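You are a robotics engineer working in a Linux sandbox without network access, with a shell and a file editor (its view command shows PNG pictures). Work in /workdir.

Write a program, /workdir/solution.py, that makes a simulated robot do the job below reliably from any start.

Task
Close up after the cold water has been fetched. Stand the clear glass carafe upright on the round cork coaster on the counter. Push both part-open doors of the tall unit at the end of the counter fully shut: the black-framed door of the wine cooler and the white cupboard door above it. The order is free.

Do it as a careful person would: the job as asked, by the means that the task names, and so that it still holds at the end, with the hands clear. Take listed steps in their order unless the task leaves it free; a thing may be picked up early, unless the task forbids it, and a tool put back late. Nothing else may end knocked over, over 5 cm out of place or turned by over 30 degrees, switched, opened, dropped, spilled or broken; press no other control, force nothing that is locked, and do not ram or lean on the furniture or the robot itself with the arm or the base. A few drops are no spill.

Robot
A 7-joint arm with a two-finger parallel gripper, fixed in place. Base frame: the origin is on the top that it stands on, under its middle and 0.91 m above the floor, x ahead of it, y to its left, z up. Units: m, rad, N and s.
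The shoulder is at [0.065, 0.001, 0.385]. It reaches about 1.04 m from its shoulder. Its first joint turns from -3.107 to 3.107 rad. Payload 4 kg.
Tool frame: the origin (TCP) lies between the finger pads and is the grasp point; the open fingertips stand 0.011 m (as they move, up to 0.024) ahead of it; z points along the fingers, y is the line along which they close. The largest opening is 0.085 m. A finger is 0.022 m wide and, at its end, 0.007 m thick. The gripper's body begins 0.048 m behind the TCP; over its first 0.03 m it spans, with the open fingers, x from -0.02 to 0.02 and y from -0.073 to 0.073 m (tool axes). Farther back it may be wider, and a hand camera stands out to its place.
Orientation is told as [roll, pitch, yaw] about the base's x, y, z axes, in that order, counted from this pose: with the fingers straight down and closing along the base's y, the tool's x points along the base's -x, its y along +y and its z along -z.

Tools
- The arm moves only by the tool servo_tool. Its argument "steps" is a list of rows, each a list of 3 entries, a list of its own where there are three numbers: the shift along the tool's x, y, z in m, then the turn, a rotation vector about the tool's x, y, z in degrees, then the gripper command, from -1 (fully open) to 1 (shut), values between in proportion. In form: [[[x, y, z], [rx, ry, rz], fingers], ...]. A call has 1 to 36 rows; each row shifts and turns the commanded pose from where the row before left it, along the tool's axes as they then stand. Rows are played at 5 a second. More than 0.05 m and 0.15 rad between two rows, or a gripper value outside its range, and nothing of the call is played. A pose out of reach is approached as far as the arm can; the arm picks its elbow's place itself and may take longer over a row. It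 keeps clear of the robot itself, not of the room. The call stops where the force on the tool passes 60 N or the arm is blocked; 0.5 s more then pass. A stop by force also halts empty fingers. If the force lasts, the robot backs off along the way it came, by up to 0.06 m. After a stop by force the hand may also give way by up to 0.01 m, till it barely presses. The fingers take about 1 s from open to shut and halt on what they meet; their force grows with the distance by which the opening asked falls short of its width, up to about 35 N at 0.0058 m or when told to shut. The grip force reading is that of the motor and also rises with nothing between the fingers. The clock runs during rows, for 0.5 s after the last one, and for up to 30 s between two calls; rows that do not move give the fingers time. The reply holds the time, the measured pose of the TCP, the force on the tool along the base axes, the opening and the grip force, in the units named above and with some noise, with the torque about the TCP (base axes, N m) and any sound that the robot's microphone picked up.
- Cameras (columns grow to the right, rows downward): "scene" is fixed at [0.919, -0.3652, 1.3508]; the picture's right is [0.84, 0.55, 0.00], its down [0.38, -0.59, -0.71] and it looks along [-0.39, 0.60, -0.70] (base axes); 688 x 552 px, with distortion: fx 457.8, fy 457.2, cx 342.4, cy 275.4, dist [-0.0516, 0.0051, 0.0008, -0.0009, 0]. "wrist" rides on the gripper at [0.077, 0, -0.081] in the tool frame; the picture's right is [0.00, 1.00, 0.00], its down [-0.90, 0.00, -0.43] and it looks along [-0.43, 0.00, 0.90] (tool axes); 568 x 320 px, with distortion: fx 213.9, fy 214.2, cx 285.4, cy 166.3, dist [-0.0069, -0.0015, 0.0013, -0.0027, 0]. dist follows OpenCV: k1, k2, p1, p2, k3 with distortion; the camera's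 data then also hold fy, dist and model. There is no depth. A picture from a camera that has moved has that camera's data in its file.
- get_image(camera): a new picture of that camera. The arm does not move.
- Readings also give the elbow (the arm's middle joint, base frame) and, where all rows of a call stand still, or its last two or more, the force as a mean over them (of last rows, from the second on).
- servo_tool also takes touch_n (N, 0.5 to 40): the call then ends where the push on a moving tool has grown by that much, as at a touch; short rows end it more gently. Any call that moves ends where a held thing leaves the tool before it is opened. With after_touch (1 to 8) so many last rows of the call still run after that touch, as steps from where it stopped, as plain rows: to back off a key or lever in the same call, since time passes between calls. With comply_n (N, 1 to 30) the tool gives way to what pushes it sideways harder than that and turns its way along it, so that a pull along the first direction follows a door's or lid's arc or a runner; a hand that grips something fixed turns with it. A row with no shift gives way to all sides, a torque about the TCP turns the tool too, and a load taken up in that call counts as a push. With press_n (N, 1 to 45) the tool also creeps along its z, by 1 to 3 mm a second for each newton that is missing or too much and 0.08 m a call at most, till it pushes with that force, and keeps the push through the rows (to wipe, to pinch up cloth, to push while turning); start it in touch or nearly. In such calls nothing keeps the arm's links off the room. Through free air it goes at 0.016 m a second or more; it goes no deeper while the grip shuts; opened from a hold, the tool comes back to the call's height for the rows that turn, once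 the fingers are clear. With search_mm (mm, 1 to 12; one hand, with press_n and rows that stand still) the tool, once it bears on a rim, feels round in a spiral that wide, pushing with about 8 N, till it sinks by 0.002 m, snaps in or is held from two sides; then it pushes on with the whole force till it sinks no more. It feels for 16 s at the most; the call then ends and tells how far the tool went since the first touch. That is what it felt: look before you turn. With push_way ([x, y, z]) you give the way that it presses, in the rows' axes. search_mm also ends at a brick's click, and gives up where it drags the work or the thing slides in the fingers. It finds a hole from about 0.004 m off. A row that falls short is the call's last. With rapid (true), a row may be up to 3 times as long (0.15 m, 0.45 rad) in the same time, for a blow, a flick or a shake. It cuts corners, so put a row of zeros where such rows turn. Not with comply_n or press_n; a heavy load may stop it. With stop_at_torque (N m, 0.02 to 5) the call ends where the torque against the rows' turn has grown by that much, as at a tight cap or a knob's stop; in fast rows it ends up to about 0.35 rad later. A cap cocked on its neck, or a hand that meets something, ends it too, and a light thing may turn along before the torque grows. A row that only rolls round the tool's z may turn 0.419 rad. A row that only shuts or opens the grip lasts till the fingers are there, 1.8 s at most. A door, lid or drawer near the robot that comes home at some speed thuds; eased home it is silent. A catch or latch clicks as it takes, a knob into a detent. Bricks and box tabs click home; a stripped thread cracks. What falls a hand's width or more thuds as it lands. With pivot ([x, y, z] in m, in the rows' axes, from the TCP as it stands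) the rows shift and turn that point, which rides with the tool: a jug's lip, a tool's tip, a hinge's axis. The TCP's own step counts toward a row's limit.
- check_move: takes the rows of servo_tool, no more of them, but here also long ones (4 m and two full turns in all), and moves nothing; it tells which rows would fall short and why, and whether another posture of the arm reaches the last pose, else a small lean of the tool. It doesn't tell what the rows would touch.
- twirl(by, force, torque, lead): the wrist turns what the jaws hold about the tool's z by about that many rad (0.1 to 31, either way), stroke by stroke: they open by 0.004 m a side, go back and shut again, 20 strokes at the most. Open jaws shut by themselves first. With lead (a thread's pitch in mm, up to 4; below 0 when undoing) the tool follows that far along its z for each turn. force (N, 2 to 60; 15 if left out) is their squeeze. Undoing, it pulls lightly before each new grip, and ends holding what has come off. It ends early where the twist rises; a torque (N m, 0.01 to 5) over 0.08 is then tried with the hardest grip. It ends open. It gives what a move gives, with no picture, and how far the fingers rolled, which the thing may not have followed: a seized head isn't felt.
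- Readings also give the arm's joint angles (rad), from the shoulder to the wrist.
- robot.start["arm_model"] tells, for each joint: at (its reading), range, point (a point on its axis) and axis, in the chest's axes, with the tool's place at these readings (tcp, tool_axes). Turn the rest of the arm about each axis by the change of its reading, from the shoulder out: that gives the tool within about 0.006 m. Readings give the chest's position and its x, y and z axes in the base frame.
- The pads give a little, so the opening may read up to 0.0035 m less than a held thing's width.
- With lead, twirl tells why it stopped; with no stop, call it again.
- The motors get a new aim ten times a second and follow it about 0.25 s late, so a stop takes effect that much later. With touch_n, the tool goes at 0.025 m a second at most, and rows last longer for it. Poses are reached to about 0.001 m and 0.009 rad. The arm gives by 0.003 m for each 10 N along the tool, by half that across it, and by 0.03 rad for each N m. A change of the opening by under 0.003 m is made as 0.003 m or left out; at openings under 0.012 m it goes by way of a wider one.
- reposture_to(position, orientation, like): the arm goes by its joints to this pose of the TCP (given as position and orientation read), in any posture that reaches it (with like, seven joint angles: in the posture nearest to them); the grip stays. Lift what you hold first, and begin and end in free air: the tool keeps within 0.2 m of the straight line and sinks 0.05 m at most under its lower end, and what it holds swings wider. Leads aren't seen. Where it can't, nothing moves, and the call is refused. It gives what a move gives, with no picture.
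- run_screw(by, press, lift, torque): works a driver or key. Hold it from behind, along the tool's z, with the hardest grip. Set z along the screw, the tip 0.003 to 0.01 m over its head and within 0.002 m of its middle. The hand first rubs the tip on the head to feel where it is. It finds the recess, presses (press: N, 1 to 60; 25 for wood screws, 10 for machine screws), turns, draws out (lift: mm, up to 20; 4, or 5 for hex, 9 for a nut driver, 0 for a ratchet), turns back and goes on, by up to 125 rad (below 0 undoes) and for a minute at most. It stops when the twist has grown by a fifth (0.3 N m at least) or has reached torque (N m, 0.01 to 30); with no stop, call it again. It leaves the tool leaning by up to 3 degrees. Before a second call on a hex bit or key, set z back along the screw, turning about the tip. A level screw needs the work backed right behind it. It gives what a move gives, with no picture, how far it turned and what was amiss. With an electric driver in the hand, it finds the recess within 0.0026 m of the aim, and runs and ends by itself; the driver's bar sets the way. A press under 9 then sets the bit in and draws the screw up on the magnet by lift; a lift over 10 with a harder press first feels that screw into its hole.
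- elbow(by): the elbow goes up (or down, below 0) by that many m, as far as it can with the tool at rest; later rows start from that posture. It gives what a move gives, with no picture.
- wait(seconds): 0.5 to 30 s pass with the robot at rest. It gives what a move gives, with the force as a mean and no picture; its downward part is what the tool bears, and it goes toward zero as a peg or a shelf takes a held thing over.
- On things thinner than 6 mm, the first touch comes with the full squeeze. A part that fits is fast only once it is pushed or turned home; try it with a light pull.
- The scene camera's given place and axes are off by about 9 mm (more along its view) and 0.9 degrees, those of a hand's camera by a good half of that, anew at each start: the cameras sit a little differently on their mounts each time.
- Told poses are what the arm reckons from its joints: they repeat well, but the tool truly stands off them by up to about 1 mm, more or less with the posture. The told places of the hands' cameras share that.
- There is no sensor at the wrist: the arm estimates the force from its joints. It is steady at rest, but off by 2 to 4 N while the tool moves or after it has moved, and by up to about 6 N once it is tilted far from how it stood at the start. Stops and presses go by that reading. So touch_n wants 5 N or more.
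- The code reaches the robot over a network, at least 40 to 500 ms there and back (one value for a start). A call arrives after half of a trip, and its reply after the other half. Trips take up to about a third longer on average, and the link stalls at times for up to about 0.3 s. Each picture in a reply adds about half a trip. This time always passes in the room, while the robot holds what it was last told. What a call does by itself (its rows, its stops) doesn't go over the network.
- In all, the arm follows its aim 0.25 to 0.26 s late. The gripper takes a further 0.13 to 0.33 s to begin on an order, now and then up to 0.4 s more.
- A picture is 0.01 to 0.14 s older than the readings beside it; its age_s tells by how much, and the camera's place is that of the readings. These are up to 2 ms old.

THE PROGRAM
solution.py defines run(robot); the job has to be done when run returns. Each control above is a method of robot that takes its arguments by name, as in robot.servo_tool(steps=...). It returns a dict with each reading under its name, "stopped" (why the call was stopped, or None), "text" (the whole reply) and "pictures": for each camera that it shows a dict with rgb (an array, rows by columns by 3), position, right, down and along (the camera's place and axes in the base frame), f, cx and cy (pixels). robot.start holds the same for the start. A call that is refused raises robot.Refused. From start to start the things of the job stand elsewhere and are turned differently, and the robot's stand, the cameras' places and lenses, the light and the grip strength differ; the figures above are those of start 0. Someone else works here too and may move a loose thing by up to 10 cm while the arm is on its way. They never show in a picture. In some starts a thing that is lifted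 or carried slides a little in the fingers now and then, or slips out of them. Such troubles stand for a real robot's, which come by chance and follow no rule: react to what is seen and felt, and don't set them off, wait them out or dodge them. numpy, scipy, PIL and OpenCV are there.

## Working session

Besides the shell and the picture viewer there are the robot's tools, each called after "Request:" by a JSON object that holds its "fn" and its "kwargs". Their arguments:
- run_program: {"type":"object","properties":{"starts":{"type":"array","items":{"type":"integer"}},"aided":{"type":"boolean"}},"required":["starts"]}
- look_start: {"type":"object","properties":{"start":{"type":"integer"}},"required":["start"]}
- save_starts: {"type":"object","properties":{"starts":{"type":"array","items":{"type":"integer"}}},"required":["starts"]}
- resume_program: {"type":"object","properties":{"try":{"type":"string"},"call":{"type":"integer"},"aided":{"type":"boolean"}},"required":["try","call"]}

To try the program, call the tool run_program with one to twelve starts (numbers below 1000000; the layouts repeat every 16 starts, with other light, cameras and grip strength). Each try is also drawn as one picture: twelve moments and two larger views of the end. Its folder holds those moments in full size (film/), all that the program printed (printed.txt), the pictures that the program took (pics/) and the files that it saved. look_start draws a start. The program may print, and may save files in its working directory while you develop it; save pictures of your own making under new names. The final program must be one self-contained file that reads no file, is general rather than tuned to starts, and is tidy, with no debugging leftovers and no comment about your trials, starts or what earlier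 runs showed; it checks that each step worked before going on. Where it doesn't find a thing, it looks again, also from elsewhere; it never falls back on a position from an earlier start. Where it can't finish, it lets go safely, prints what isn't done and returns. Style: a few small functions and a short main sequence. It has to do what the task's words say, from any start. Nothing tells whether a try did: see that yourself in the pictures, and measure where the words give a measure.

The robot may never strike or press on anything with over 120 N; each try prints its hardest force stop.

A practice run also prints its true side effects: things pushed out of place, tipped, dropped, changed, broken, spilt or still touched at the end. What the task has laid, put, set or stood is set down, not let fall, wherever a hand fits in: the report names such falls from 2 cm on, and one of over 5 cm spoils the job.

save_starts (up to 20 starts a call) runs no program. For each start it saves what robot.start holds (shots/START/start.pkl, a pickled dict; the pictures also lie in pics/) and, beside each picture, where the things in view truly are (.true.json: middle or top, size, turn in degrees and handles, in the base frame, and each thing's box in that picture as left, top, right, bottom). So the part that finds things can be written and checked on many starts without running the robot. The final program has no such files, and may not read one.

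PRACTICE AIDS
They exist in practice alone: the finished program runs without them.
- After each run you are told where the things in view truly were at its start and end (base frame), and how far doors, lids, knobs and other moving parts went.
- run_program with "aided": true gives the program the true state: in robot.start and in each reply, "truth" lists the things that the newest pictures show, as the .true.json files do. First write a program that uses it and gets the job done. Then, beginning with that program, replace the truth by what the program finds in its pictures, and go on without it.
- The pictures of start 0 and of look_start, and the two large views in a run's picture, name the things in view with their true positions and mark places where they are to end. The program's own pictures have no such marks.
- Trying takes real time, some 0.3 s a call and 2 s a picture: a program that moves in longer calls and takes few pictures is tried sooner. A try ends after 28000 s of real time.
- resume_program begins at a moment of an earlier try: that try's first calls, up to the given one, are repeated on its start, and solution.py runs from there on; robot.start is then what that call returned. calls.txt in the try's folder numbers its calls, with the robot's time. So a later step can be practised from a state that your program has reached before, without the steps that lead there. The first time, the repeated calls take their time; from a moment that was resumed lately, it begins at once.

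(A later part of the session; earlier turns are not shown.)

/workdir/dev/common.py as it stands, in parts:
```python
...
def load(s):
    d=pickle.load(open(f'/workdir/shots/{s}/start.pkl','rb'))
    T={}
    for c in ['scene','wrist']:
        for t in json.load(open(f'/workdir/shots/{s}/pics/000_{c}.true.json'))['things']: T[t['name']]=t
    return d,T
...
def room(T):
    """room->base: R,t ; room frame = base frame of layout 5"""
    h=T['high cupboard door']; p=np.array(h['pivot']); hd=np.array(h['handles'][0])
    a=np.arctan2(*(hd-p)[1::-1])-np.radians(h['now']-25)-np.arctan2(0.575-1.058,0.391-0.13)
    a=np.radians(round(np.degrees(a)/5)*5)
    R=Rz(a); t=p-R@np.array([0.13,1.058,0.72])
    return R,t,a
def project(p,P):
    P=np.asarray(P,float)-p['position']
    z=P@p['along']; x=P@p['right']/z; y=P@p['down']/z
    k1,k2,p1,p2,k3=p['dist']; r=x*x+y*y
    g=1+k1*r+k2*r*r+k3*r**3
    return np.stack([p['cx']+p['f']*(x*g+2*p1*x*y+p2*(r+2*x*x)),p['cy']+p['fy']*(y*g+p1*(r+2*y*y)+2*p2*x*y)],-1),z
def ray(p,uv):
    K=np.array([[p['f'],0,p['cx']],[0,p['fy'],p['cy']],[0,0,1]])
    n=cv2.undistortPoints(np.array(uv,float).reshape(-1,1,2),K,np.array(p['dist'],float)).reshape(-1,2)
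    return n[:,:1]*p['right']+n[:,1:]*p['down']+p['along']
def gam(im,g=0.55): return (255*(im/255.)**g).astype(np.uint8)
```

View /workdir/dev/z.png

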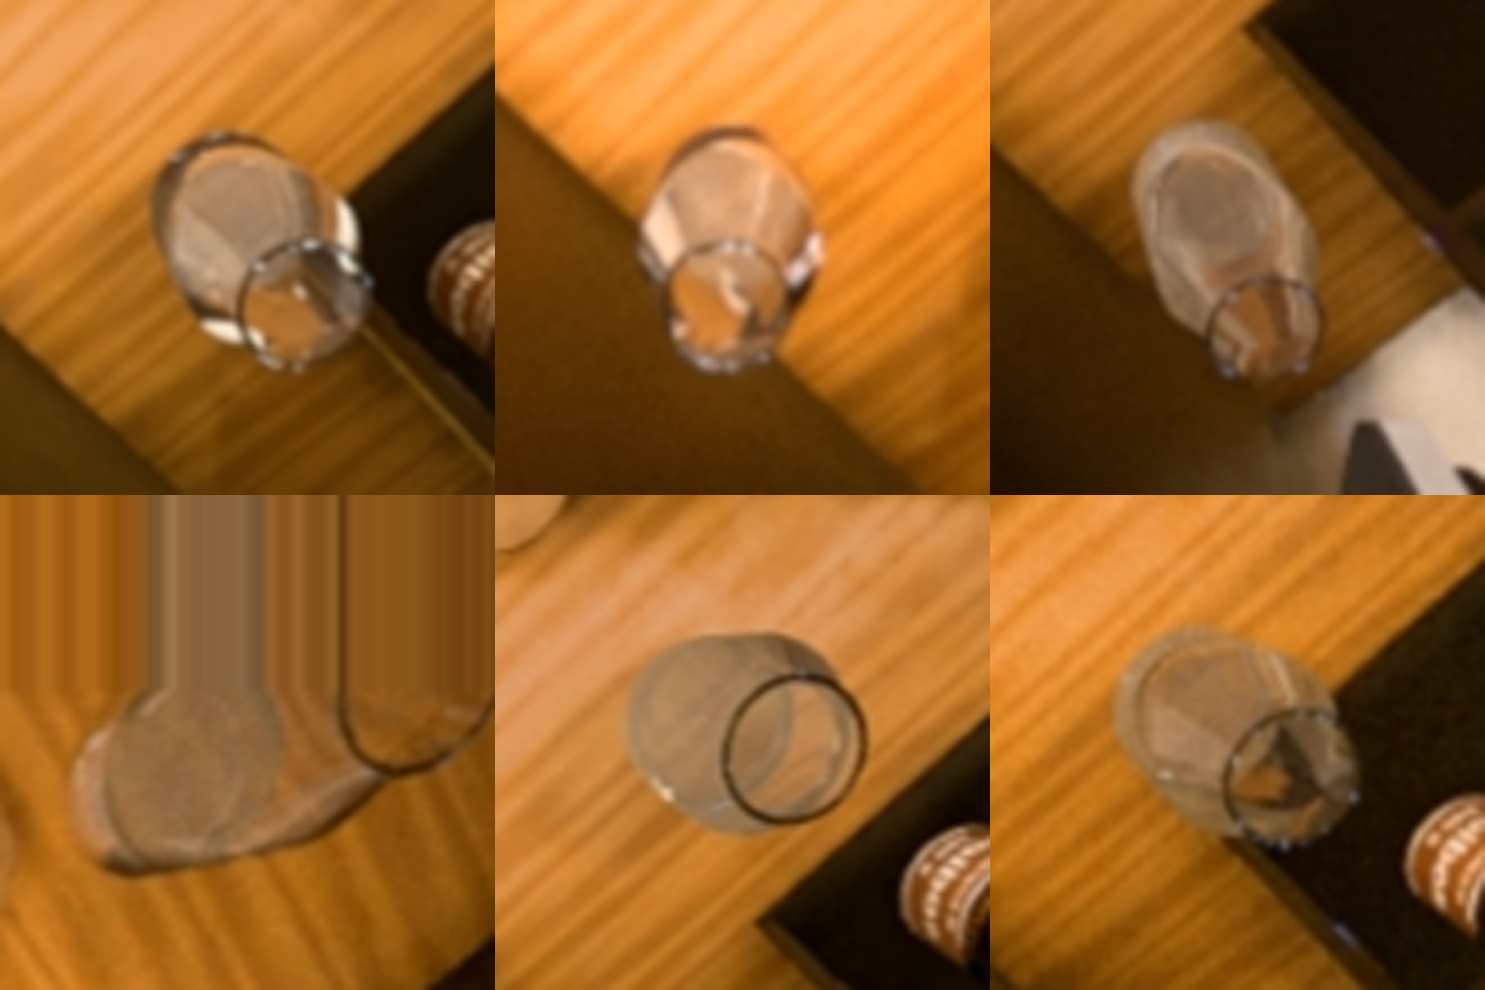

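View /workdir/dev/z2.png

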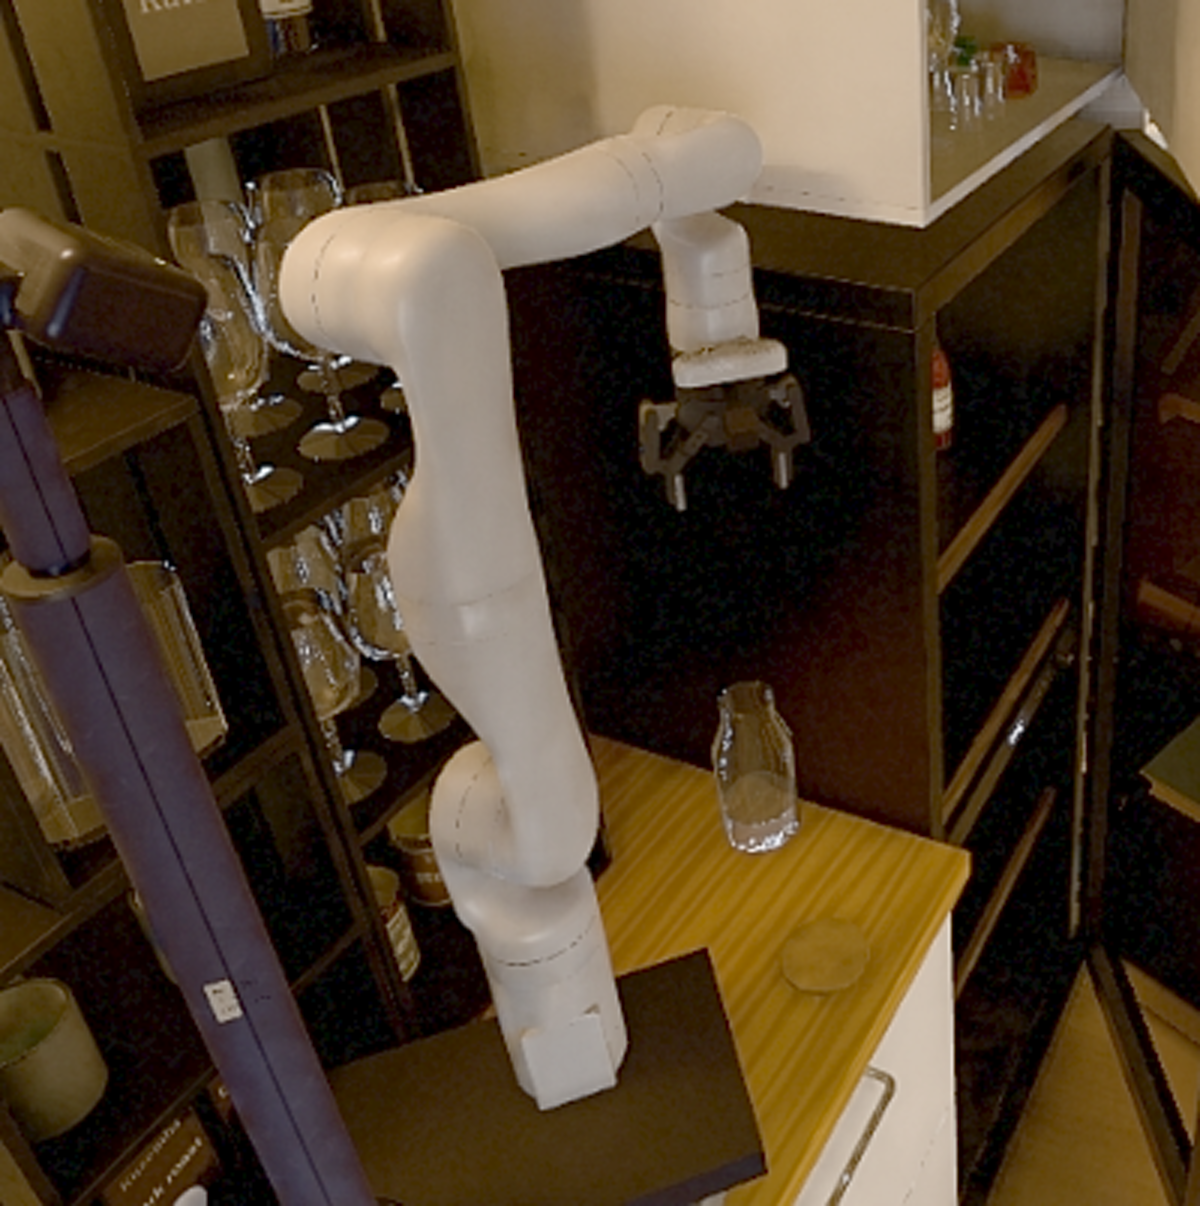

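```bash
cd /workdir/dev; cat > b.py <<'E'
from common import *
def toroom(p,R,t):
    q=dict(p); q['position']=R.T@(p['position']-t)
    for k in('right','down','along'): q[k]=R.T@p[k]
    return q
def ortho(p,z=0,x0=-.5,x1=.25,y0=0,y1=.55,res=.001):
    X,Y=np.meshgrid(np.arange(x0,x1,res),np.arange(y0,y1,res),indexing='ij')
    uv,d=project(p,np.stack([X,Y,X*0+z],-1))
    im=cv2.remap(p['rgb'],uv[...,0].astype('f'),uv[...,1].astype('f'),cv2.INTER_LINEAR)
    im=np.ascontiguousarray(gam(im[:,:,::-1],.7))
    for x in np.arange(-.5,x1,.1):
        for y in np.arange(0,y1,.1): cv2.drawMarker(im,(round((y-y0)/res),round((x-x0)/res)),(0,255,0),0,8)
    return im
if __name__=='__main__':
    ims=[]
    for s in (1,4,6,10,14,8):
        d,T=load(s); R,t,a=room(T)
        ims.append(ortho(toroom(d['pictures']['wrist'],R,t)))
    cv2.imwrite('z.png',np.vstack([np.hstack(ims[:3]),np.hstack(ims[3:])]))
E
python3 b.py
```

```text
(no output)
```

View /workdir/dev/z.png

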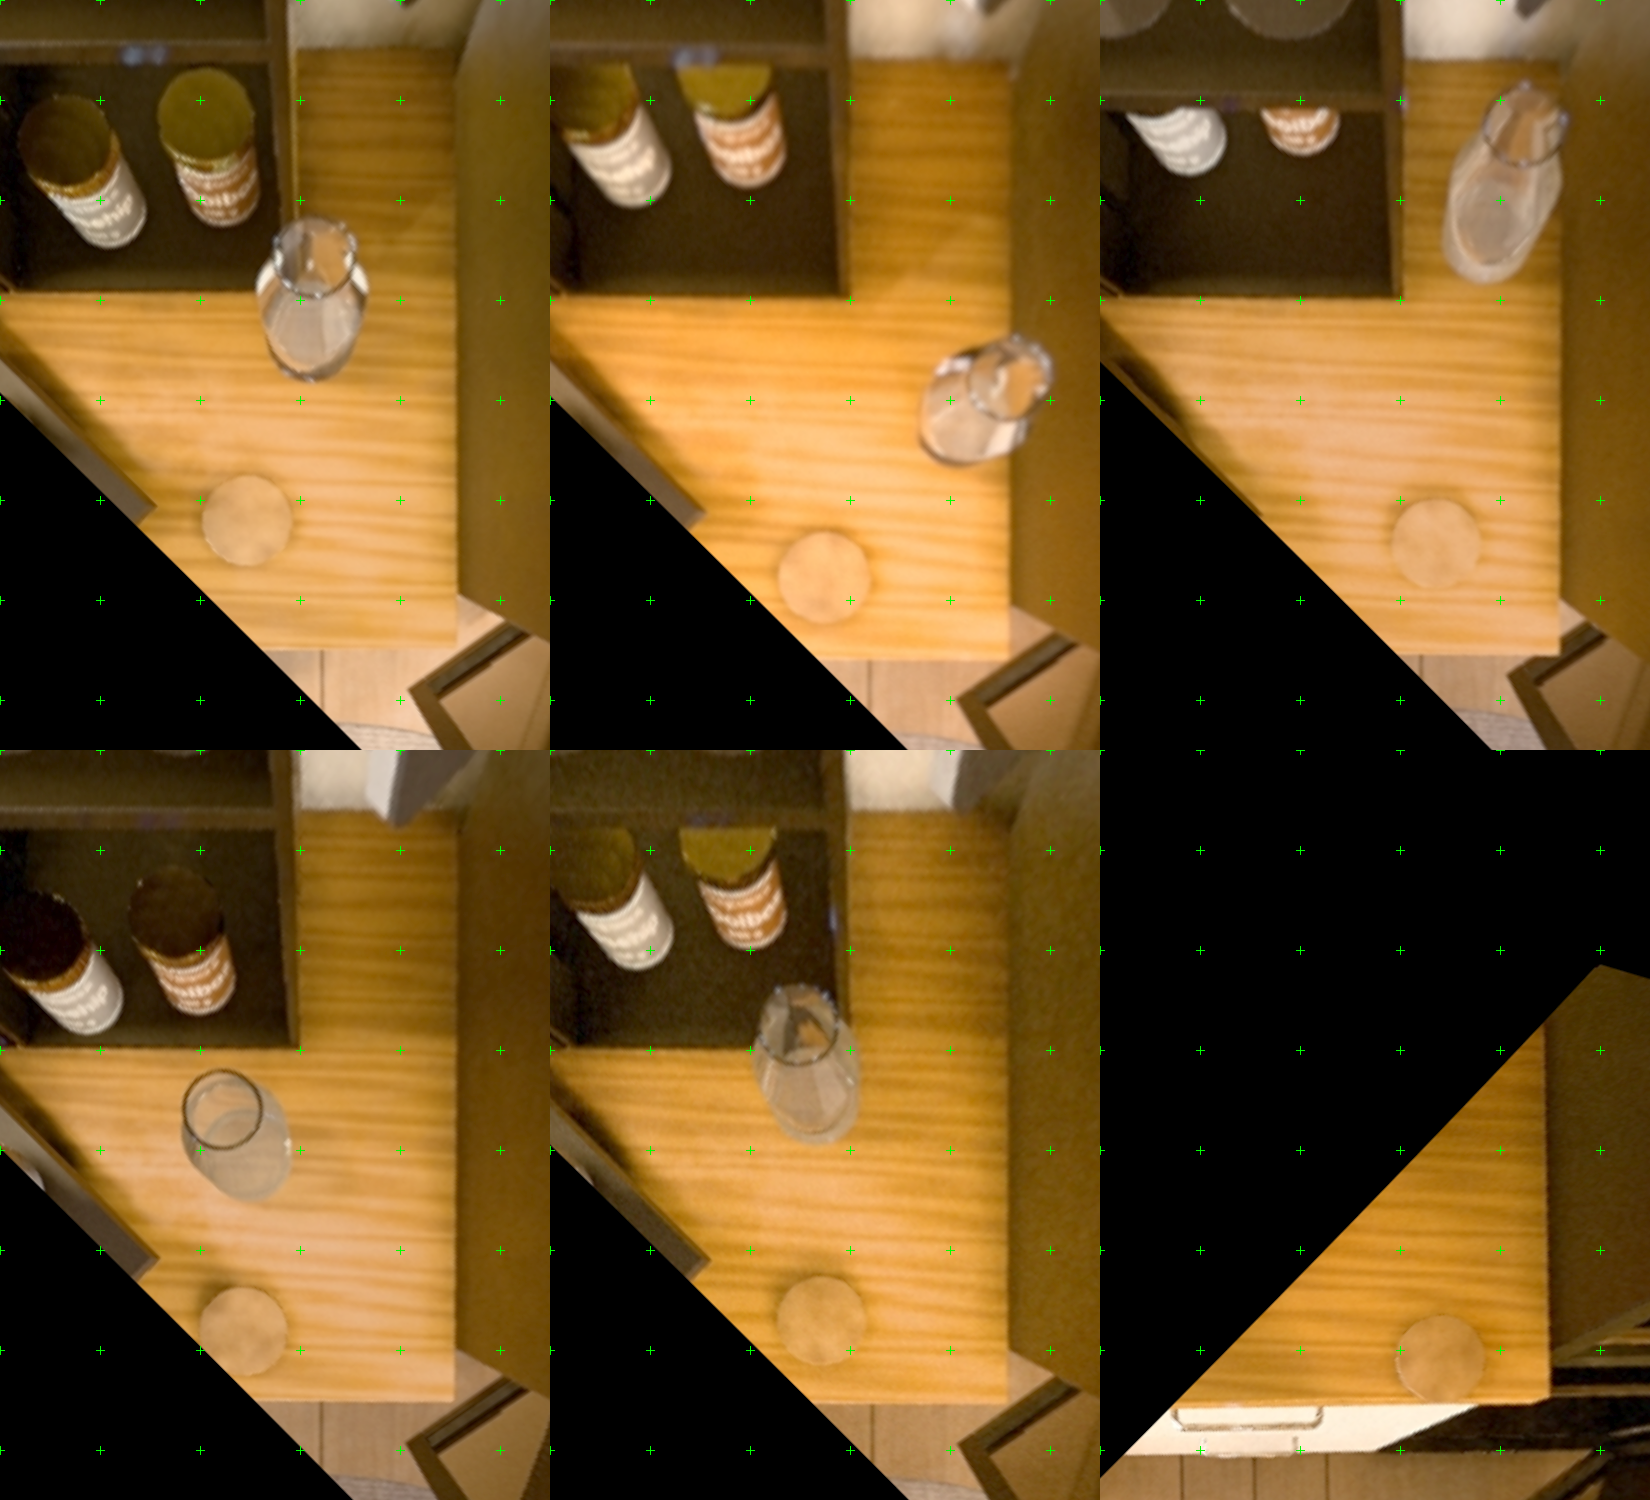

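```bash
cd /workdir/dev; cat > c.py <<'E'
from common import *
from b import toroom
def tri(obs,inroom):
    A=np.zeros((3,3));b=np.zeros(3);L=[]
    for s,uv in obs:
        d,T=load(s);R,t,a=room(T);p=d['pictures']['scene']
        if inroom:p=toroom(p,R,t)
        r=ray(p,uv)[0];r/=np.linalg.norm(r);M=np.eye(3)-np.outer(r,r);A+=M;b+=M@p['position'];L.append((M,p['position']))
    X=np.linalg.solve(A,b);return X.round(3),[round(float(np.linalg.norm(M@(X-o))),3) for M,o in L]
print('mast head',tri([(0,(129,139)),(1,(80,150)),(5,(239,165)),(10,(127,146)),(9,(153,181)),(4,(33,245)),(14,(21,170))],0))
print('mast foot',tri([(1,(111,386)),(5,(252,386)),(10,(163,352)),(9,(196,443)),(14,(107,391)),(12,(257,400))],0))
print('mast step',tri([(1,(72,200)),(10,(124,188)),(4,(21,340)),(14,(27,229))],0))
print('cupboard corner',tri([(0,(303,224)),(1,(315,212)),(4,(307,224)),(5,(353,223)),(6,(323,226)),(13,(312,235))],1))
print('cupboard door corner',tri([(0,(355,310)),(1,(355,256)),(4,(415,232)),(5,(404,274)),(6,(415,293)),(13,(429,270))],1))
print('cooler door corner',tri([(0,(409,353)),(1,(385,298)),(4,(448,252)),(5,(437,318)),(13,(478,302)),(7,(400,333))],1))
print('crate top right',tri([(1,(233,26)),(2,(236,17)),(5,(269,34)),(8,(240,36)),(4,(133,44)),(9,(172,31)),(12,(241,42))],1))
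print('crate top left',tri([(1,(125,30)),(2,(124,21)),(5,(160,37)),(8,(132,38)),(12,(127,43))],1))
print('kettle top',tri([(0,(64,357)),(1,(40,345)),(2,(80,360)),(5,(106,371)),(12,(84,401))],1))
print('mid crate top left',tri([(0,(37,188)),(2,(84,186)),(5,(112,201)),(12,(84,218))],1))
print('jug top',tri([(0,(60,93)),(2,(115,109)),(5,(144,119)),(12,(115,138))],1))
print('plate',tri([(0,(164,429)),(5,(153,434)),(12,(159,459)),(1,(221,390)),(4,(236,466)),(2,(156,432))],0))
print('plate',tri([(5,(272,421)),(12,(282,432)),(9,(255,430)),(2,(255,368))],0))
print('plate',tri([(1,(185,426)),(4,(254,540)),(2,(128,402)),(0,(121,394))],0))
E
python3 c.py
```

```text
mast head (array([-0.006,  0.17 ,  0.853]), [0.004, 0.01, 0.047, 0.017, 0.026, 0.039, 0.008])
mast foot (array([-0.048,  0.189,  0.086]), [0.009, 0.022, 0.017, 0.012, 0.009, 0.021])
mast step (array([-0.051,  0.173,  0.728]), [0.004, 0.014, 0.01, 0.012])
cupboard corner (array([0.099, 0.479, 0.711]), [0.007, 0.011, 0.006, 0.017, 0.006, 0.011])
cupboard door corner (array([0.371, 0.534, 0.713]), [0.005, 0.012, 0.012, 0.012, 0.009, 0.009])
cooler door corner (array([0.452, 0.588, 0.65 ]), [0.029, 0.015, 0.013, 0.013, 0.015, 0.017])
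crate top right (array([-0.204,  0.299,  1.136]), [0.014, 0.022, 0.038, 0.009, 0.007, 0.021, 0.007])
crate top left (array([-0.088,  0.04 ,  1.141]), [0.016, 0.025, 0.026, 0.007, 0.018])
kettle top (array([ 0.088, -0.22 ,  0.339]), [0.037, 0.072, 0.006, 0.04, 0.029])
mid crate top left (array([-0.186, -0.167,  0.709]), [0.009, 0.025, 0.032, 0.011])
jug top (array([-0.3  , -0.064,  0.898]), [0.009, 0.021, 0.03, 0.012])
plate (array([ 0.121, -0.125,  0.093]), [0.011, 0.02, 0.011, 0.012, 0.009, 0.045])
plate (array([0.117, 0.23 , 0.071]), [0.009, 0.004, 0.017, 0.024])
plate (array([-0.073, -0.123,  0.092]), [0.04, 0.03, 0.02, 0.006])
```

```bash
cd /workdir; cat > dev/kin.py <<'E'
import numpy as np, pickle
from scipy.spatial.transform import Rotation as Rot
from scipy.optimize import least_squares
class Arm:
    def __init__(s,start):
        m=start['arm_model']; c=np.array(start['chest position'])
        s.at=np.array(m['at']); s.lim=np.array(m['range']); s.pt=np.array(m['point'])+c; s.ax=np.array(m['axis']); s.ax/=np.linalg.norm(s.ax,axis=1)[:,None]
        s.tcp=np.array(m['tcp'])+c; s.R=Rot.from_matrix(np.array(m['tool_axes']).T).as_matrix()
    def fk(s,q):
        R=np.eye(3);t=np.zeros(3);P=[];A=[]
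        for i in range(7):
            P.append(R@s.pt[i]+t);A.append(R@s.ax[i])
            R=R@Rot.from_rotvec(s.ax[i]*(q[i]-s.at[i])).as_matrix(); t=P[-1]-R@s.pt[i]
        return R@s.tcp+t,R@s.R,np.array(P),np.array(A)
    def ik(s,p,R,q):
        q=np.array(q,float)
        for _ in range(100):
            p0,R0,P,A=s.fk(q)
            e=np.r_[p-p0,Rot.from_matrix(R@R0.T).as_rotvec()]
            if np.abs(e).max()<1e-5:break
            J=np.r_[np.cross(A,p0-P).T,A.T]
            d=J.T@np.linalg.solve(J@J.T+1e-4*np.eye(6),e)
            q=np.clip(q+d/max(1,np.abs(d).max()/.3),s.lim[:,0]+.02,s.lim[:,1]-.02)
        return q,np.abs(e).max()
DOWN=np.diag([-1.,1,-1])
def rpy(R): return Rot.from_matrix(R@DOWN).as_euler('xyz').tolist()
def mat(o): return Rot.from_euler('xyz',o).as_matrix()@DOWN
E
cat dev/kin.py > solution.py; cat >> solution.py <<'E'
def run(robot):
    arm=Arm(robot.start); log=[]
    def go(q):
        p,R,_,_=arm.fk(q)
        try: r=robot.reposture_to(position=p.tolist(),orientation=rpy(R),like=list(map(float,q)))
        except robot.Refused as e: print('refused',q,e); return
        print('asked',np.round(q,3),'got',r['joint angles'],r['clock'],'dp',np.round(np.array(r['position'])-p,4),r['stopped'],'fkerr',np.round(arm.fk(r['joint angles'])[0]-r['position'],4),r['contact_force'])
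        return r
    def pic(c):
        r=robot.get_image(camera=c); log.append(r); return r
    q=np.array(robot.start['joint angles'])
    r=go([0.5,-0.3,-1.0,1.4,0.3,1.5,2.0]); print(r['text'])
    for q7 in (1.57,0.785,0,-1.57):
        go([-0.3,0.55,0,0.85,0,1.0,q7]); r=pic('scene')
    print(r['text'],r.keys())
    pic('wrist')
    go([-0.6,0.5,0,1.0,0,2.0,0]); pic('wrist');pic('scene')
    go([-0.6,0.6,0,1.7,0,2.0,0]); pic('wrist');pic('scene')
    r=go([-0.1,0.6,-0.9,1.4,0.5,1.5,0])
    for rows in ([[[0,0,0],[0,0,0],-1]]*5,[[[0,0,.02],[0,0,0],-1]]*5,[[[0,.02,0],[0,0,0],-.5]]*5,[[[0.02,0,0],[0,0,0],0]]*5,[[[0,0,0],[0,0,8],0.5]]*5,[[[0,0,0],[0,4,0],1]]*5,[[[0,0,0],[0,0,0],1]]*5):
        q0=r['joint angles']; r=robot.servo_tool(steps=rows)
        print(rows[0],r['joint angles'],'mine',arm.ik(np.array(r['position']),mat(r['orientation']),q0)[0].round(3),r['clock'],r['finger_gap'],r['grasp_force'],r['contact_force'],list(r['pictures']))
    print(r['text'])
    print(robot.check_move(steps=[[[0,0,.1],[0,0,0],1]]))
    pickle.dump(log,open('log.pkl','wb'))
E
python3 - <<'E'
import sys; sys.path.insert(0,'dev')
from kin import *; from common import *
d,T=load(0); a=Arm(d); R,t,_=room(T)
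print(a.fk(np.zeros(7)))
for q in ([0.5,-0.3,-1.0,1.4,0.3,1.5,2.0],[-0.3,0.55,0,0.85,0,1.0,0],[-0.6,0.5,0,1.0,0,2.0,0],[-0.6,0.6,0,1.7,0,2.0,0],[-0.1,0.6,-0.9,1.4,0.5,1.5,0]):
    p,Rr,P,A=a.fk(q); print((R.T@p).round(2),(R.T@P[5]).round(2),Rr[:,2].round(2),project(d['pictures']['scene'],p))
E
```

```text
(array([5.98404614e-02, 1.32700820e-03, 1.42952052e+00]), array([[-9.99999993e-01, -1.18636620e-04, -1.36898759e-05],
       [ 1.18637304e-04, -9.99999992e-01, -4.99231397e-05],
       [-1.36839531e-05, -4.99247634e-05,  9.99999999e-01]]), array([[ 6.00000000e-02,  0.00000000e+00,  2.56600000e-01],
       [ 6.00222098e-02, -5.33380790e-03,  3.84900000e-01],
       [ 6.00054979e-02, -1.17676439e-02,  5.95284376e-01],
       [ 5.99637713e-02, -5.41646972e-03,  8.05692125e-01],
       [ 5.99591734e-02,  1.01851443e-03,  1.01418450e+00],
       [ 5.99739584e-02,  1.17154885e-03,  1.12001902e+00],
       [ 5.98833741e-02,  1.35334403e-03,  1.28741965e+00]]), array([[ 0.00000000e+00,  0.00000000e+00,  1.00000000e+00],
       [ 4.88641611e-05,  9.99999999e-01,  0.00000000e+00],
       [ 5.07244902e-05,  2.14978048e-05, -9.99999998e-01],
       [ 9.98993496e-05,  9.99999995e-01, -1.40672319e-05],
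       [ 3.16619365e-05,  1.03689763e-05, -9.99999999e-01],
       [ 1.55000193e-04,  9.99999987e-01, -5.43323892e-05],
       [ 1.30840948e-05,  4.03866444e-07, -1.00000000e+00]]))
[-0.16  0.31  0.64] [-0.2   0.12  0.88] [ 0.54  0.33 -0.78] (array([232.51942612, 195.33498137]), np.float64(1.2265140775953252))
[0.7  0.39 0.57] [0.51 0.29 0.8 ] [ 0.65 -0.2  -0.74] (array([311.76471049, 541.27633991]), np.float64(0.6963868201376352))
[0.44 0.12 0.49] [0.55 0.14 0.78] [-0.29  0.2  -0.94] (array([158.33390055, 445.17455339]), np.float64(0.8911862564675367))
[0.23 0.08 0.4 ] [0.51 0.13 0.52] [-0.76  0.52 -0.4 ] (array([157.65710393, 381.37831428]), np.float64(1.0966053010129526))
[0.23 0.45 0.37] [0.22 0.49 0.67] [-0.07 -0.12 -0.99] (array([310.04112613, 362.48662188]), np.float64(1.1749989744978988))
```

```bash
cd /workdir; cat > dev/kin.py <<'E'
import numpy as np, pickle, cv2
from scipy.spatial.transform import Rotation as Rot
DOWN=np.diag([-1.,1,-1])
def rpy(R): return Rot.from_matrix(R@DOWN).as_euler('xyz').tolist()
def mat(o): return Rot.from_euler('xyz',o).as_matrix()@DOWN
def spin(a): return Rot.from_rotvec([0,0,a]).as_matrix()
class Arm:
    def __init__(s,start):
        m=start['arm_model']; c=np.array(start['chest position'])
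        s.at=np.array(m['at']); s.lim=np.array(m['range']); s.pt=np.array(m['point'])+c; s.ax=np.array(m['axis']); s.ax/=np.linalg.norm(s.ax,axis=1)[:,None]
        s.tcp=np.array(m['tcp'])+c; s.R=Rot.from_matrix(np.array(m['tool_axes']).T).as_matrix()
        B=[];P=s.pt
        for k in np.linspace(.25,1,7): B.append((2,*(P[1]+k*(P[3]-P[1])),.055))
        for k in np.linspace(.15,1,8): B.append((3,*(P[3]+k*(P[5]-P[3])),.055 if k<.35 else .042))
        for k in (-1,1): B.append((2,*(P[3]+k*.03*s.ax[3]),.052)); B.append((4,*(P[5]+k*.022*s.ax[5]),.04))
        T=[(0,0,z,.042) for z in np.linspace(-.1,-.28,7)]+[(0,y*k,z,r) for k in(-1,1) for y,z,r in[(.045,0,.013),(.055,-.035,.02),(.05,-.075,.022)]]+[(.07,y,z,.025) for y in(-.03,0,.03) for z in (-.095,-.14)]
        for t in T: B.append((6,*(s.tcp+s.R@t[:3]),t[3]))
        B=np.array(B); s.link=B[:,0].astype(int); s.c=B[:,1:4]; s.r=B[:,4]
    def frames(s,Q):
        Q=np.atleast_2d(Q); R=np.tile(np.eye(3),(len(Q),1,1)); t=np.zeros((len(Q),3)); Rs=[];ts=[]
        for i in range(7):
            p=R@s.pt[i]+t
            R=R@Rot.from_rotvec(np.outer(Q[:,i]-s.at[i],s.ax[i])).as_matrix(); t=p-R@s.pt[i]; Rs.append(R);ts.append(t)
        return np.stack(Rs,1),np.stack(ts,1)
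    def balls(s,Q):
        R,t=s.frames(Q); return np.einsum('nbij,bj->nbi',R[:,s.link],s.c)+t[:,s.link]
    def fk(s,q):
        R,t=s.frames(q);R=R[0];t=t[0]
        return R[6]@s.tcp+t[6],R[6]@s.R,np.einsum('bij,bj->bi',R,s.pt)+t,np.einsum('bij,bj->bi',R,s.ax)
    def iks(s,p,Rt,Q,it=60):
        Q=np.array(np.atleast_2d(Q),float)
        for _ in range(it):
            R,t=s.frames(Q); p0=R[:,6]@s.tcp+t[:,6]
            e=np.c_[p-p0,Rot.from_matrix(Rt@(R[:,6]@s.R).transpose(0,2,1)).as_rotvec()]
            if np.abs(e).max()<1e-5:break
            A=np.einsum('nbij,bj->nbi',R,s.ax);P=np.einsum('nbij,bj->nbi',R,s.pt)+t
            Jt=np.concatenate([np.cross(A,p0[:,None]-P),A],2)
            d=(Jt@np.linalg.solve(Jt.transpose(0,2,1)@Jt+1e-4*np.eye(6),e[...,None]))[...,0]
            Q=np.clip(Q+d/np.maximum(1,np.abs(d).max(1,keepdims=True)/.4),s.lim[:,0]+.03,s.lim[:,1]-.03)
        return Q,np.abs(e).max(1)
    def ik(s,p,R,q):
        Q,e=s.iks(p,R,q);return Q[0],e[0]
def box(R,t,lo,hi):
    lo=np.array(lo);hi=np.array(hi);return R,t+R@(lo+hi)/2,(hi-lo)/2
def boxes(R,t,a1=25,a2=35):
    I=np.eye(3);o=np.zeros(3)
    return [box(R,t,[-1,-2,-1],[.153,.458,0]),box(R,t,[-1,.458,-1],[.1,1.08,1.5]),box(R,t,[-1,-2,-1],[-.445,2,2]),
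      box(R,t,[-1,0,0],[-.203,.3,1.16]),box(R,t,[-1,-.35,0],[-.203,0,.95]),box(R,t,[-1,-2,0],[.1,-.15,.35]),
      box(R@spin(np.radians(a1)),t+R@[.13,1.058,0],[-.018,-.595,.715],[0,0,1.35]),box(R@spin(np.radians(a1)),t+R@[.13,1.058,0],[0,-.556,.74],[.04,-.54,.92]),
      box(R@spin(np.radians(a2)),t+R@[.139,1.047,0],[-.04,-.59,-.81],[0,0,.655]),box(R@spin(np.radians(a2)),t+R@[.139,1.047,0],[0,-.565,-.05],[.045,-.545,.33]),
      box(I,o,[-.12,-.13,0],[.125,.235,.1]),box(I,o,[-.085,.145,0],[-.015,.215,.85]),box(I,o,[-.08,.11,.78],[.06,.25,.92])]
def dist(B,P):
    out=[]
    for R,c,h in B:
        d=np.abs((P-c)@R)-h; out.append(np.linalg.norm(np.maximum(d,0),axis=-1)+np.minimum(d.max(-1),0))
    return np.min(out,0)
def clear(arm,B,Q):
    P=arm.balls(Q); d=(dist(B,P)-arm.r).min(1)
    h=arm.link>=4
    col=np.linalg.norm(P[:,h]-np.clip(P[:,h],[.06,0,0],[.06,0,.4]),axis=-1)-arm.r[h]-.07
    u=arm.link==2
    s=np.linalg.norm(P[:,h,None]-P[:,None,u],axis=-1)-arm.r[h][:,None]-arm.r[u]
    return np.minimum(np.minimum(d,col.min(1)),s.min((1,2)))
def seg(a,b,st=.03): return np.linspace(a,b,int(np.abs(np.subtract(a,b)).max()/st)+2)
def rrt(arm,B,a,b,m=.03,rng=np.random.default_rng(0)):
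    m=min(m,clear(arm,B,[a,b]).min()-.003)
    ok=lambda a,b:clear(arm,B,seg(a,b)).min()>m
    if ok(a,b): return [np.array(b)]
    T=[[[np.array(a)]],[[np.array(b)]]]
    for i in range(3000):
        A,C=T[i%2],T[1-i%2]; q=rng.uniform(*arm.lim.T)*.97
        n=min(A,key=lambda p:np.linalg.norm(p[-1]-q)); q=n[-1]+(q-n[-1])*min(1,.6/np.linalg.norm(q-n[-1]))
        if not ok(n[-1],q):continue
        A.append(n+[q]); k=min(C,key=lambda p:np.linalg.norm(p[-1]-q))
        if ok(k[-1],q):
            p=A[-1]+k[::-1]; p=p[::-1] if i%2 else p
            for _ in range(4):
                p=[x for u,v in zip(p,p[1:]) for x in seg(u,v,.15)[:-1]]+[p[-1]]
                o=[p[0]];j=0
                while j<len(p)-1:
                    j=next((k for k in range(len(p)-1,j,-1) if ok(p[j],p[k])),j+1);o.append(p[j])
                p=o[::-1]
            return p[1:]
def room_truth(truth):
    T={t['name']:t for t in truth}
    h=T['high cupboard door']; p=np.array(h['pivot']); hd=np.array(h['handles'][0])
    a=np.arctan2(*(hd-p)[1::-1])-np.radians(h['now']-25)-np.arctan2(0.575-1.058,0.391-0.13)
    a=np.radians(round(np.degrees(a)/5)*5)
    R=spin(a); return R,p-R@np.array([0.13,1.058,0.72]),T
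E
cat dev/kin.py > solution.py; cat >> solution.py <<'E'
def run(robot):
    arm=Arm(robot.start); log=[]
    print(robot.start['truth'])
    R,t,T=room_truth(robot.start['truth']); B=boxes(R,t)
    st={'q':robot.start['joint angles']}
    def go(goal):
        if clear(arm,B,goal)[0]<.03: print('skip',goal); return
        for q in rrt(arm,B,st['q'],goal,.06):
            p,R,_,_=arm.fk(q)
            try: r=robot.reposture_to(position=p.tolist(),orientation=rpy(R),like=list(map(float,q)))
            except robot.Refused as e: print('refused',q,e); return
            st['q']=r['joint angles']
            print('asked',np.round(q,3),'got',r['joint angles'],r['clock'],'dp',np.round(np.array(r['position'])-p,4),r['stopped'],'fkerr',np.round(arm.fk(r['joint angles'])[0]-r['position'],4),r['contact_force'])
        return r
    def pic(c):
        r=robot.get_image(camera=c); log.append(r); return r
    r=go([1.2,-0.3,1.2,1.4,0.3,1.5,2.0]); print(r['text'])
    go([0.2,0.1,.6,1.3,0,1.5,1.57])
    for q7 in (1.57,0.785,0,-1.57):
        go([-0.5,0.55,0,0.5,0,1.0,q7]); r=pic('scene')
    print(r['text'],r.keys())
    pic('wrist')
    go([-0.6,0.5,0,1.0,0,2.0,0]); pic('wrist');pic('scene')
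    go([-0.6,0.6,0,1.7,0,2.0,0]); pic('wrist');pic('scene')
    go([-1.3,0.6,-0.9,1.4,0.5,1.5,0])
    for rows in ([[[0,0,0],[0,0,0],-1]]*5,[[[0,0,.02],[0,0,0],-1]]*5,[[[0,.02,0],[0,0,0],-.5]]*5,[[[0.02,0,0],[0,0,0],0]]*5,[[[0,0,0],[0,0,8],0.5]]*5,[[[0,0,0],[0,4,0],1]]*5,[[[0,0,0],[0,0,0],1]]*5):
        q0=st['q']; r=robot.servo_tool(steps=rows); st['q']=r['joint angles']
        print(rows[0],r['joint angles'],'mine',arm.ik(np.array(r['position']),mat(r['orientation']),q0)[0].round(3),r['clock'],r['finger_gap'],r['grasp_force'],r['contact_force'],list(r['pictures']))
    print(r['text'])
    print(robot.check_move(steps=[[[0,0,.1],[0,0,0],1]]))
    pickle.dump(log,open('log.pkl','wb'))
E
python3 - <<'E'
import sys; sys.path.insert(0,'dev')
from kin import *; from common import *
d,T=load(0); a=Arm(d); R,t,_=room(T);B=boxes(R,t);q0=d['joint angles']
for q in ([1.2,-0.3,1.2,1.4,0.3,1.5,2.0],[0.2,0.1,.6,1.3,0,1.5,1.57],[-0.5,0.55,0,0.5,0,1.0,0],[-0.6,0.5,0,1.0,0,2.0,0],[-0.6,0.6,0,1.7,0,2.0,0],[-1.3,0.6,-0.9,1.4,0.5,1.5,0]):
    p,Rr,P,A=a.fk(q); print((R.T@p).round(2),clear(a,B,seg(q0,q)).min(),project(d['pictures']['scene'],p));q0=q
for s in range(16):
    d,T=load(s); a=Arm(d); R,t,_=room(T);B=boxes(R,t);print(s,clear(a,B,d['joint angles']))
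E
```

```text
[0.4  0.21 0.58] 0.13347734065324737 (array([193.33692715, 393.99050686]), np.float64(0.8647996736048684))
[0.43 0.22 0.56] 0.034402060027823 (array([200.31697695, 413.97157575]), np.float64(0.8570806426952374))
[0.78 0.26 0.76] 0.04631346670773342 (array([199.90439929, 597.16602534]), np.float64(0.487350568830671))
[0.44 0.12 0.49] 0.1536989201636421 (array([158.33390055, 445.17455339]), np.float64(0.8911862564675367))
[0.23 0.08 0.4 ] 0.08882339639234396 (array([157.65710393, 381.37831428]), np.float64(1.0966053010129526))
[0.49 0.02 0.37] 0.08882339639234396 (array([124.96387996, 500.74870309]), np.float64(0.927906108632493))
0 [0.13929715]
1 [0.0408943]
2 [0.13796996]
3 [0.03413983]
4 [0.04045542]
5 [-0.00815227]
6 [0.04143488]
7 [0.13616764]
8 [0.03391569]
9 [0.03425697]
10 [0.04057195]
11 [-0.0113304]
12 [-0.00505647]
13 [0.13944176]
14 [0.04054846]
15 [0.03390986]
```

```bash
cd /workdir; python3 - <<'E'
import sys; sys.path.insert(0,'dev')
from kin import *; from common import *
d,T=load(0); a=Arm(d); R,t,_=room(T);B=boxes(R,t);q0=d['joint angles']
for q in ([-0.4,0.5,0,0.4,0,0.9,0],):
    p,Rr,P,A=a.fk(q); print((R.T@p).round(2),clear(a,B,q).min(),project(d['pictures']['scene'],p),Rr[:,2]@d['pictures']['scene']['along']);q0=q
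for q in ([-0.9,0.5,0,0.6,-1.57,1.4,0],[-0.9,0.5,0,0.6,1.57,1.4,0]):
    p,Rr,P,A=a.fk(q); print((R.T@p).round(2),clear(a,B,q).min(),project(d['pictures']['scene'],p),project(d['pictures']['scene'],P[5]),Rr[:,2]@d['pictures']['scene']['along']);q0=q
E
```

```text
[0.74 0.33 0.88] 0.15070262797685122 (array([239.62971608, 508.20349215]), np.float64(0.4407117022503227)) -0.4161069874721774
[0.6  0.29 0.92] 0.15550390515113838 (array([190.84409999, 377.48254643]), np.float64(0.4990612807924806)) (array([-52.78774065, 372.27471189]), np.float64(0.5289423669344584)) -0.09598235740477674
[ 0.53 -0.32  0.92] 0.15550390515113838 (array([-350.2145778 ,  412.56529179]), np.float64(0.4588191930569572)) (array([-52.73869427, 372.50387917]), np.float64(0.529033495210266)) -0.22664352866652834
```

```bash
cd /workdir; sed -i 's/go(\[-0.5,0.55,0,0.5,0,1.0,q7\])/go([-0.75,0.5,0,0.6,-1.57,1.4,q7])/' solution.py
```

```text
(no output)
```

Request:
{"fn": "run_program", "kwargs": {"starts": [0], "aided": true}}

```text
start 0: the program ran to its end; ended at 55 s after 27 calls; force stops 0; side effects: none; picture: runs/002_start0/film.png
truly, at the start (base frame, m): soda carafe middle [0.187, 0.231, 0.093], turned -80.0 degrees; cork coaster middle [0.267, 0.264, 0.004], turned -9.0 degrees; high cupboard door middle [0.731, 0.382, 1.025], turned to 25.0 degrees (shut 0.0, open 100.0); wine cooler door middle [0.775, 0.358, -0.079], turned to 35.0 degrees (shut 0.0, open 105.0)
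truly, at the end (base frame, m): soda carafe middle [0.187, 0.231, 0.093], turned -80.0 degrees; cork coaster middle [0.267, 0.264, 0.004], turned -9.0 degrees; high cupboard door middle [0.731, 0.382, 1.025], turned to 25.0 degrees (shut 0.0, open 100.0); wine cooler door middle [0.775, 0.358, -0.079], turned to 35.0 degrees (shut 0.0, open 105.0)
truly, parts that move: high cupboard door turns from 0 (shut) to 100 (open) degrees: 25 at the start, 25 to 25 on the way, 25 at the end; wine cooler door turns from 0 (shut) to 105 (open) degrees: 35 at the start, 35 to 35 on the way, 35 at the end
, -0.9]
[[0, 0, 0], [0, 0, 0], -1] [-1.269, 0.581, -0.838, 1.398, 0.468, 1.487, 0.024] mine [-1.27   0.581 -0.84   1.398  0.469  1.489  0.024] 43.9 0.0851 0.1 [-0.2, -0.1, -0.9] []
[[0, 0, 0.02], [0, 0, 0], -1] [-1.283, 0.661, -0.789, 1.62, 0.545, 1.22, -0.051] mine [-1.283  0.663 -0.789  1.619  0.546  1.222 -0.051] 45.7 0.0851 0.1 [-0.1, 0.6, -0.3] []
[[0, 0.02, 0], [0, 0, 0], -0.5] [-1.395, 0.747, -0.757, 1.436, 0.588, 1.3, 0.154] mine [-1.396  0.747 -0.759  1.438  0.589  1.3    0.152] 47.6 0.0645 0.0 [-0.5, 2.0, -1.8] []
[[0.02, 0, 0], [0, 0, 0], 0] [-1.182, 0.932, -0.709, 1.075, 0.625, 1.45, 0.147] mine [-1.181  0.933 -0.709  1.076  0.624  1.449  0.148] 49.4 0.0425 0.1 [-0.6, 1.4, -0.3] []
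[[0, 0, 0], [0, 0, 8], 0.5] [-1.134, 0.895, -0.569, 1.077, 0.511, 1.412, -0.483] mine [-1.133  0.895 -0.567  1.079  0.509  1.409 -0.484] 51.2 0.0211 0.1 [0.1, 1.5, -1.1] []
[[0, 0, 0], [0, 4, 0], 1] [-1.164, 0.672, -0.52, 1.546, 0.665, 0.871, -0.695] mine [-1.169  0.673 -0.529  1.548  0.672  0.873 -0.701] 53.0 0.0 25.9 [-0.2, 0.4, -1.9] []
[[0, 0, 0], [0, 0, 0], 1] [-1.164, 0.672, -0.52, 1.546, 0.665, 0.871, -0.696] mine [-1.163  0.671 -0.519  1.547  0.666  0.871 -0.697] 54.8 0.0 25.6 [-0.1, 0.3, -1.4] []
clock: 54.8
position: [0.4003, -0.4601, 0.2572]
orientation: [0.113, 0.26, 2.091]
contact_force: [-0.1, 0.3, -1.4]
mean force: [-0.12, 0.34, -1.35]
ft_torque: [-0.06, -0.03, 0.05]
finger_gap: 0.0
grasp_force: 25.6
joint angles: [-1.164, 0.672, -0.52, 1.546, 0.665, 0.871, -0.696]
elbow: [0.1571, -0.2401, 0.7159]
joints allow a turn about the tool's z of: [3.665, -4.014]
chest position: [-0.0, 0.0, 0.3849]
chest axes: [[1.0, 0.0, 0.0], [0.0, 1.0, 0.0], [0.0, 0.0, 1.0]]
{'stopped': None, 'text': 'every row is in reach', 'every row is in reach': '', 'truth': [{'name': 'soda carafe', 'centre': [0.187, 0.231, 0.093], 'size': [0.086, 0.086, 0.186], 'yaw': -80.0, 'tilt': 0, 'foot_top_z': [0.0, 0.186]}, {'name': 'cork coaster', 'centre': [0.267, 0.264, 0.004], 'size': [0.09, 0.09, 0.007], 'yaw': -9.0, 'tilt': 0, 'foot_top_z': [0.0, 0.007]}, {'name': 'high cupboard door', 'centre': [0.731, 0.382, 1.025], 'handles': [[0.683, 0.13, 0.83]], 'moves': 'turns', 'axis': [0.0, 0.0, 1.0], 'pivot': [0.84, 0.656, 0.72], 'now': 25.0, 'shut_open': [0.0, 100.0]}, {'name': 'wine cooler door', 'centre': [0.775, 0.358, -0.079], 'handles': [[0.777, 0.09, 0.14]], 'moves': 'turns', 'axis': [0.0, 0.0, 1.0], 'pivot': [0.839, 0.642, -0.81], 'now': 35.0, 'shut_open': [0.0, 105.0]}], 'pictures': {}}
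```

```bash
cd /workdir; ls runs/002_start0 runs/002_start0/*/; grep -E "asked|refus|skip" runs/002_start0/printed.txt; cat runs/002_start0/calls.txt | cut -c1-150
```

```text
runs/002_start0:
calls.txt
film
film.png
log.pkl
pics
printed.txt
solution.py

runs/002_start0/film/:
00_0s.png
01_7s.png
02_15s.png
03_19s.png
04_23s.png
05_28s.png
06_35s.png
07_35s.png
08_39s.png
09_44s.png
10_55s.png
11_55s.png

runs/002_start0/pics/:
000_scene.json
000_scene.png
000_wrist.json
000_wrist.png
007_scene.json
007_scene.png
009_scene.json
009_scene.png
011_scene.json
011_scene.png
014_scene.json
014_scene.png
015_wrist.json
015_wrist.png
018_wrist.json
018_wrist.png
019_scene.json
019_scene.png
021_wrist.json
021_wrist.png
022_scene.json
022_scene.png
asked [ 1.2 -0.3  1.2  1.4  0.3  1.5  2. ] got [1.197, -0.3, 1.201, 1.4, 0.297, 1.499, 2.002] 2.9 dp [ 0.0001 -0.0001  0.0003] None fkerr [-0.0002 -0.0005 -0.0003] [1.0, 0.0, -0.2]
asked [ 0.282  0.041  1.009  1.471 -0.286  1.369  1.007] got [0.356, 0.044, 1.094, 1.471, -0.295, 1.37, 1.014] 6.8 dp [ 0.0003 -0.0004  0.0002] None fkerr [ 0.0001 -0.0006  0.0006] [-0.5, -0.2, -1.5]
asked [0.2  0.1  0.6  1.3  0.   1.5  1.57] got [0.197, 0.099, 0.595, 1.302, 0.0, 1.497, 1.567] 9.4 dp [ 0.0001  0.     -0.0006] None fkerr [0.0003 0.0004 0.0003] [0.6, 0.8, -1.2]
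asked [-0.75  0.5   0.    0.6  -1.57  1.4   1.57] got [-0.763, 0.501, -0.035, 0.595, -1.541, 1.389, 1.566] 14.8 dp [ 0.     -0.0001  0.    ] None fkerr [ 0.0005 -0.0007  0.0002] [1.7, -2.8, -1.7]
asked [-0.75   0.5    0.     0.6   -1.57   1.4    0.785] got [-0.768, 0.499, -0.047, 0.604, -1.538, 1.386, 0.789] 18.5 dp [-0.0002  0.0003  0.0001] None fkerr [ 0.0003 -0.0011 -0.0004] [0.8, -2.9, -1.8]
asked [-0.75  0.5   0.    0.6  -1.57  1.4   0.  ] got [-0.771, 0.506, -0.058, 0.592, -1.531, 1.388, -0.003] 22.2 dp [ 0.0003 -0.0004 -0.    ] None fkerr [ 0.0003 -0.     -0.0003] [1.5, -2.9, -1.9]
asked [-0.75  0.5   0.    0.6  -1.57  1.4  -1.57] got [-0.775, 0.503, -0.072, 0.592, -1.517, 1.382, -1.574] 28.1 dp [-0.0001  0.0003  0.0003] None fkerr [0.0004 0.0002 0.0002] [1.6, -3.5, -0.9]
asked [-0.6  0.5  0.   1.   0.   2.   0. ] got [-0.593, 0.497, 0.012, 1.002, -0.003, 1.998, 0.007] 34.5 dp [-0.0005  0.0005  0.0001] None fkerr [ 0.0003 -0.0004  0.0004] [-0.2, 0.6, -0.1]
asked [-0.6  0.6  0.   1.7  0.   2.   0. ] got [-0.59, 0.6, 0.014, 1.702, 0.0, 1.998, 0.009] 38.1 dp [-0.0003 -0.0001 -0.0006] None fkerr [-0.0001  0.0001  0.0001] [1.5, -0.2, 0.2]
asked [-1.3  0.6 -0.9  1.4  0.5  1.5  0. ] got [-1.271, 0.581, -0.84, 1.396, 0.468, 1.489, 0.024] 42.1 dp [ 0.0007 -0.0002  0.0006] None fkerr [-0.     -0.0005  0.0004] [-0.2, -0.1, -0.9]
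1 2.9 s reposture_to
2 6.8 s reposture_to
3 9.4 s reposture_to
4 14.8 s reposture_to
5 15.1 s get_image
6 18.5 s reposture_to
7 18.8 s get_image
8 22.2 s reposture_to
9 22.5 s get_image
10 28.1 s reposture_to
11 28.4 s get_image
12 28.9 s get_image
13 34.5 s reposture_to
14 34.8 s get_image
15 35.2 s get_image
16 38.1 s reposture_to
17 38.4 s get_image
18 38.9 s get_image
19 42.1 s reposture_to
20 43.9 s servo_tool
21 45.7 s servo_tool
22 47.6 s servo_tool
23 49.4 s servo_tool
24 51.2 s servo_tool
25 53.0 s servo_tool
26 54.8 s servo_tool
27 55.1 s check_move
```

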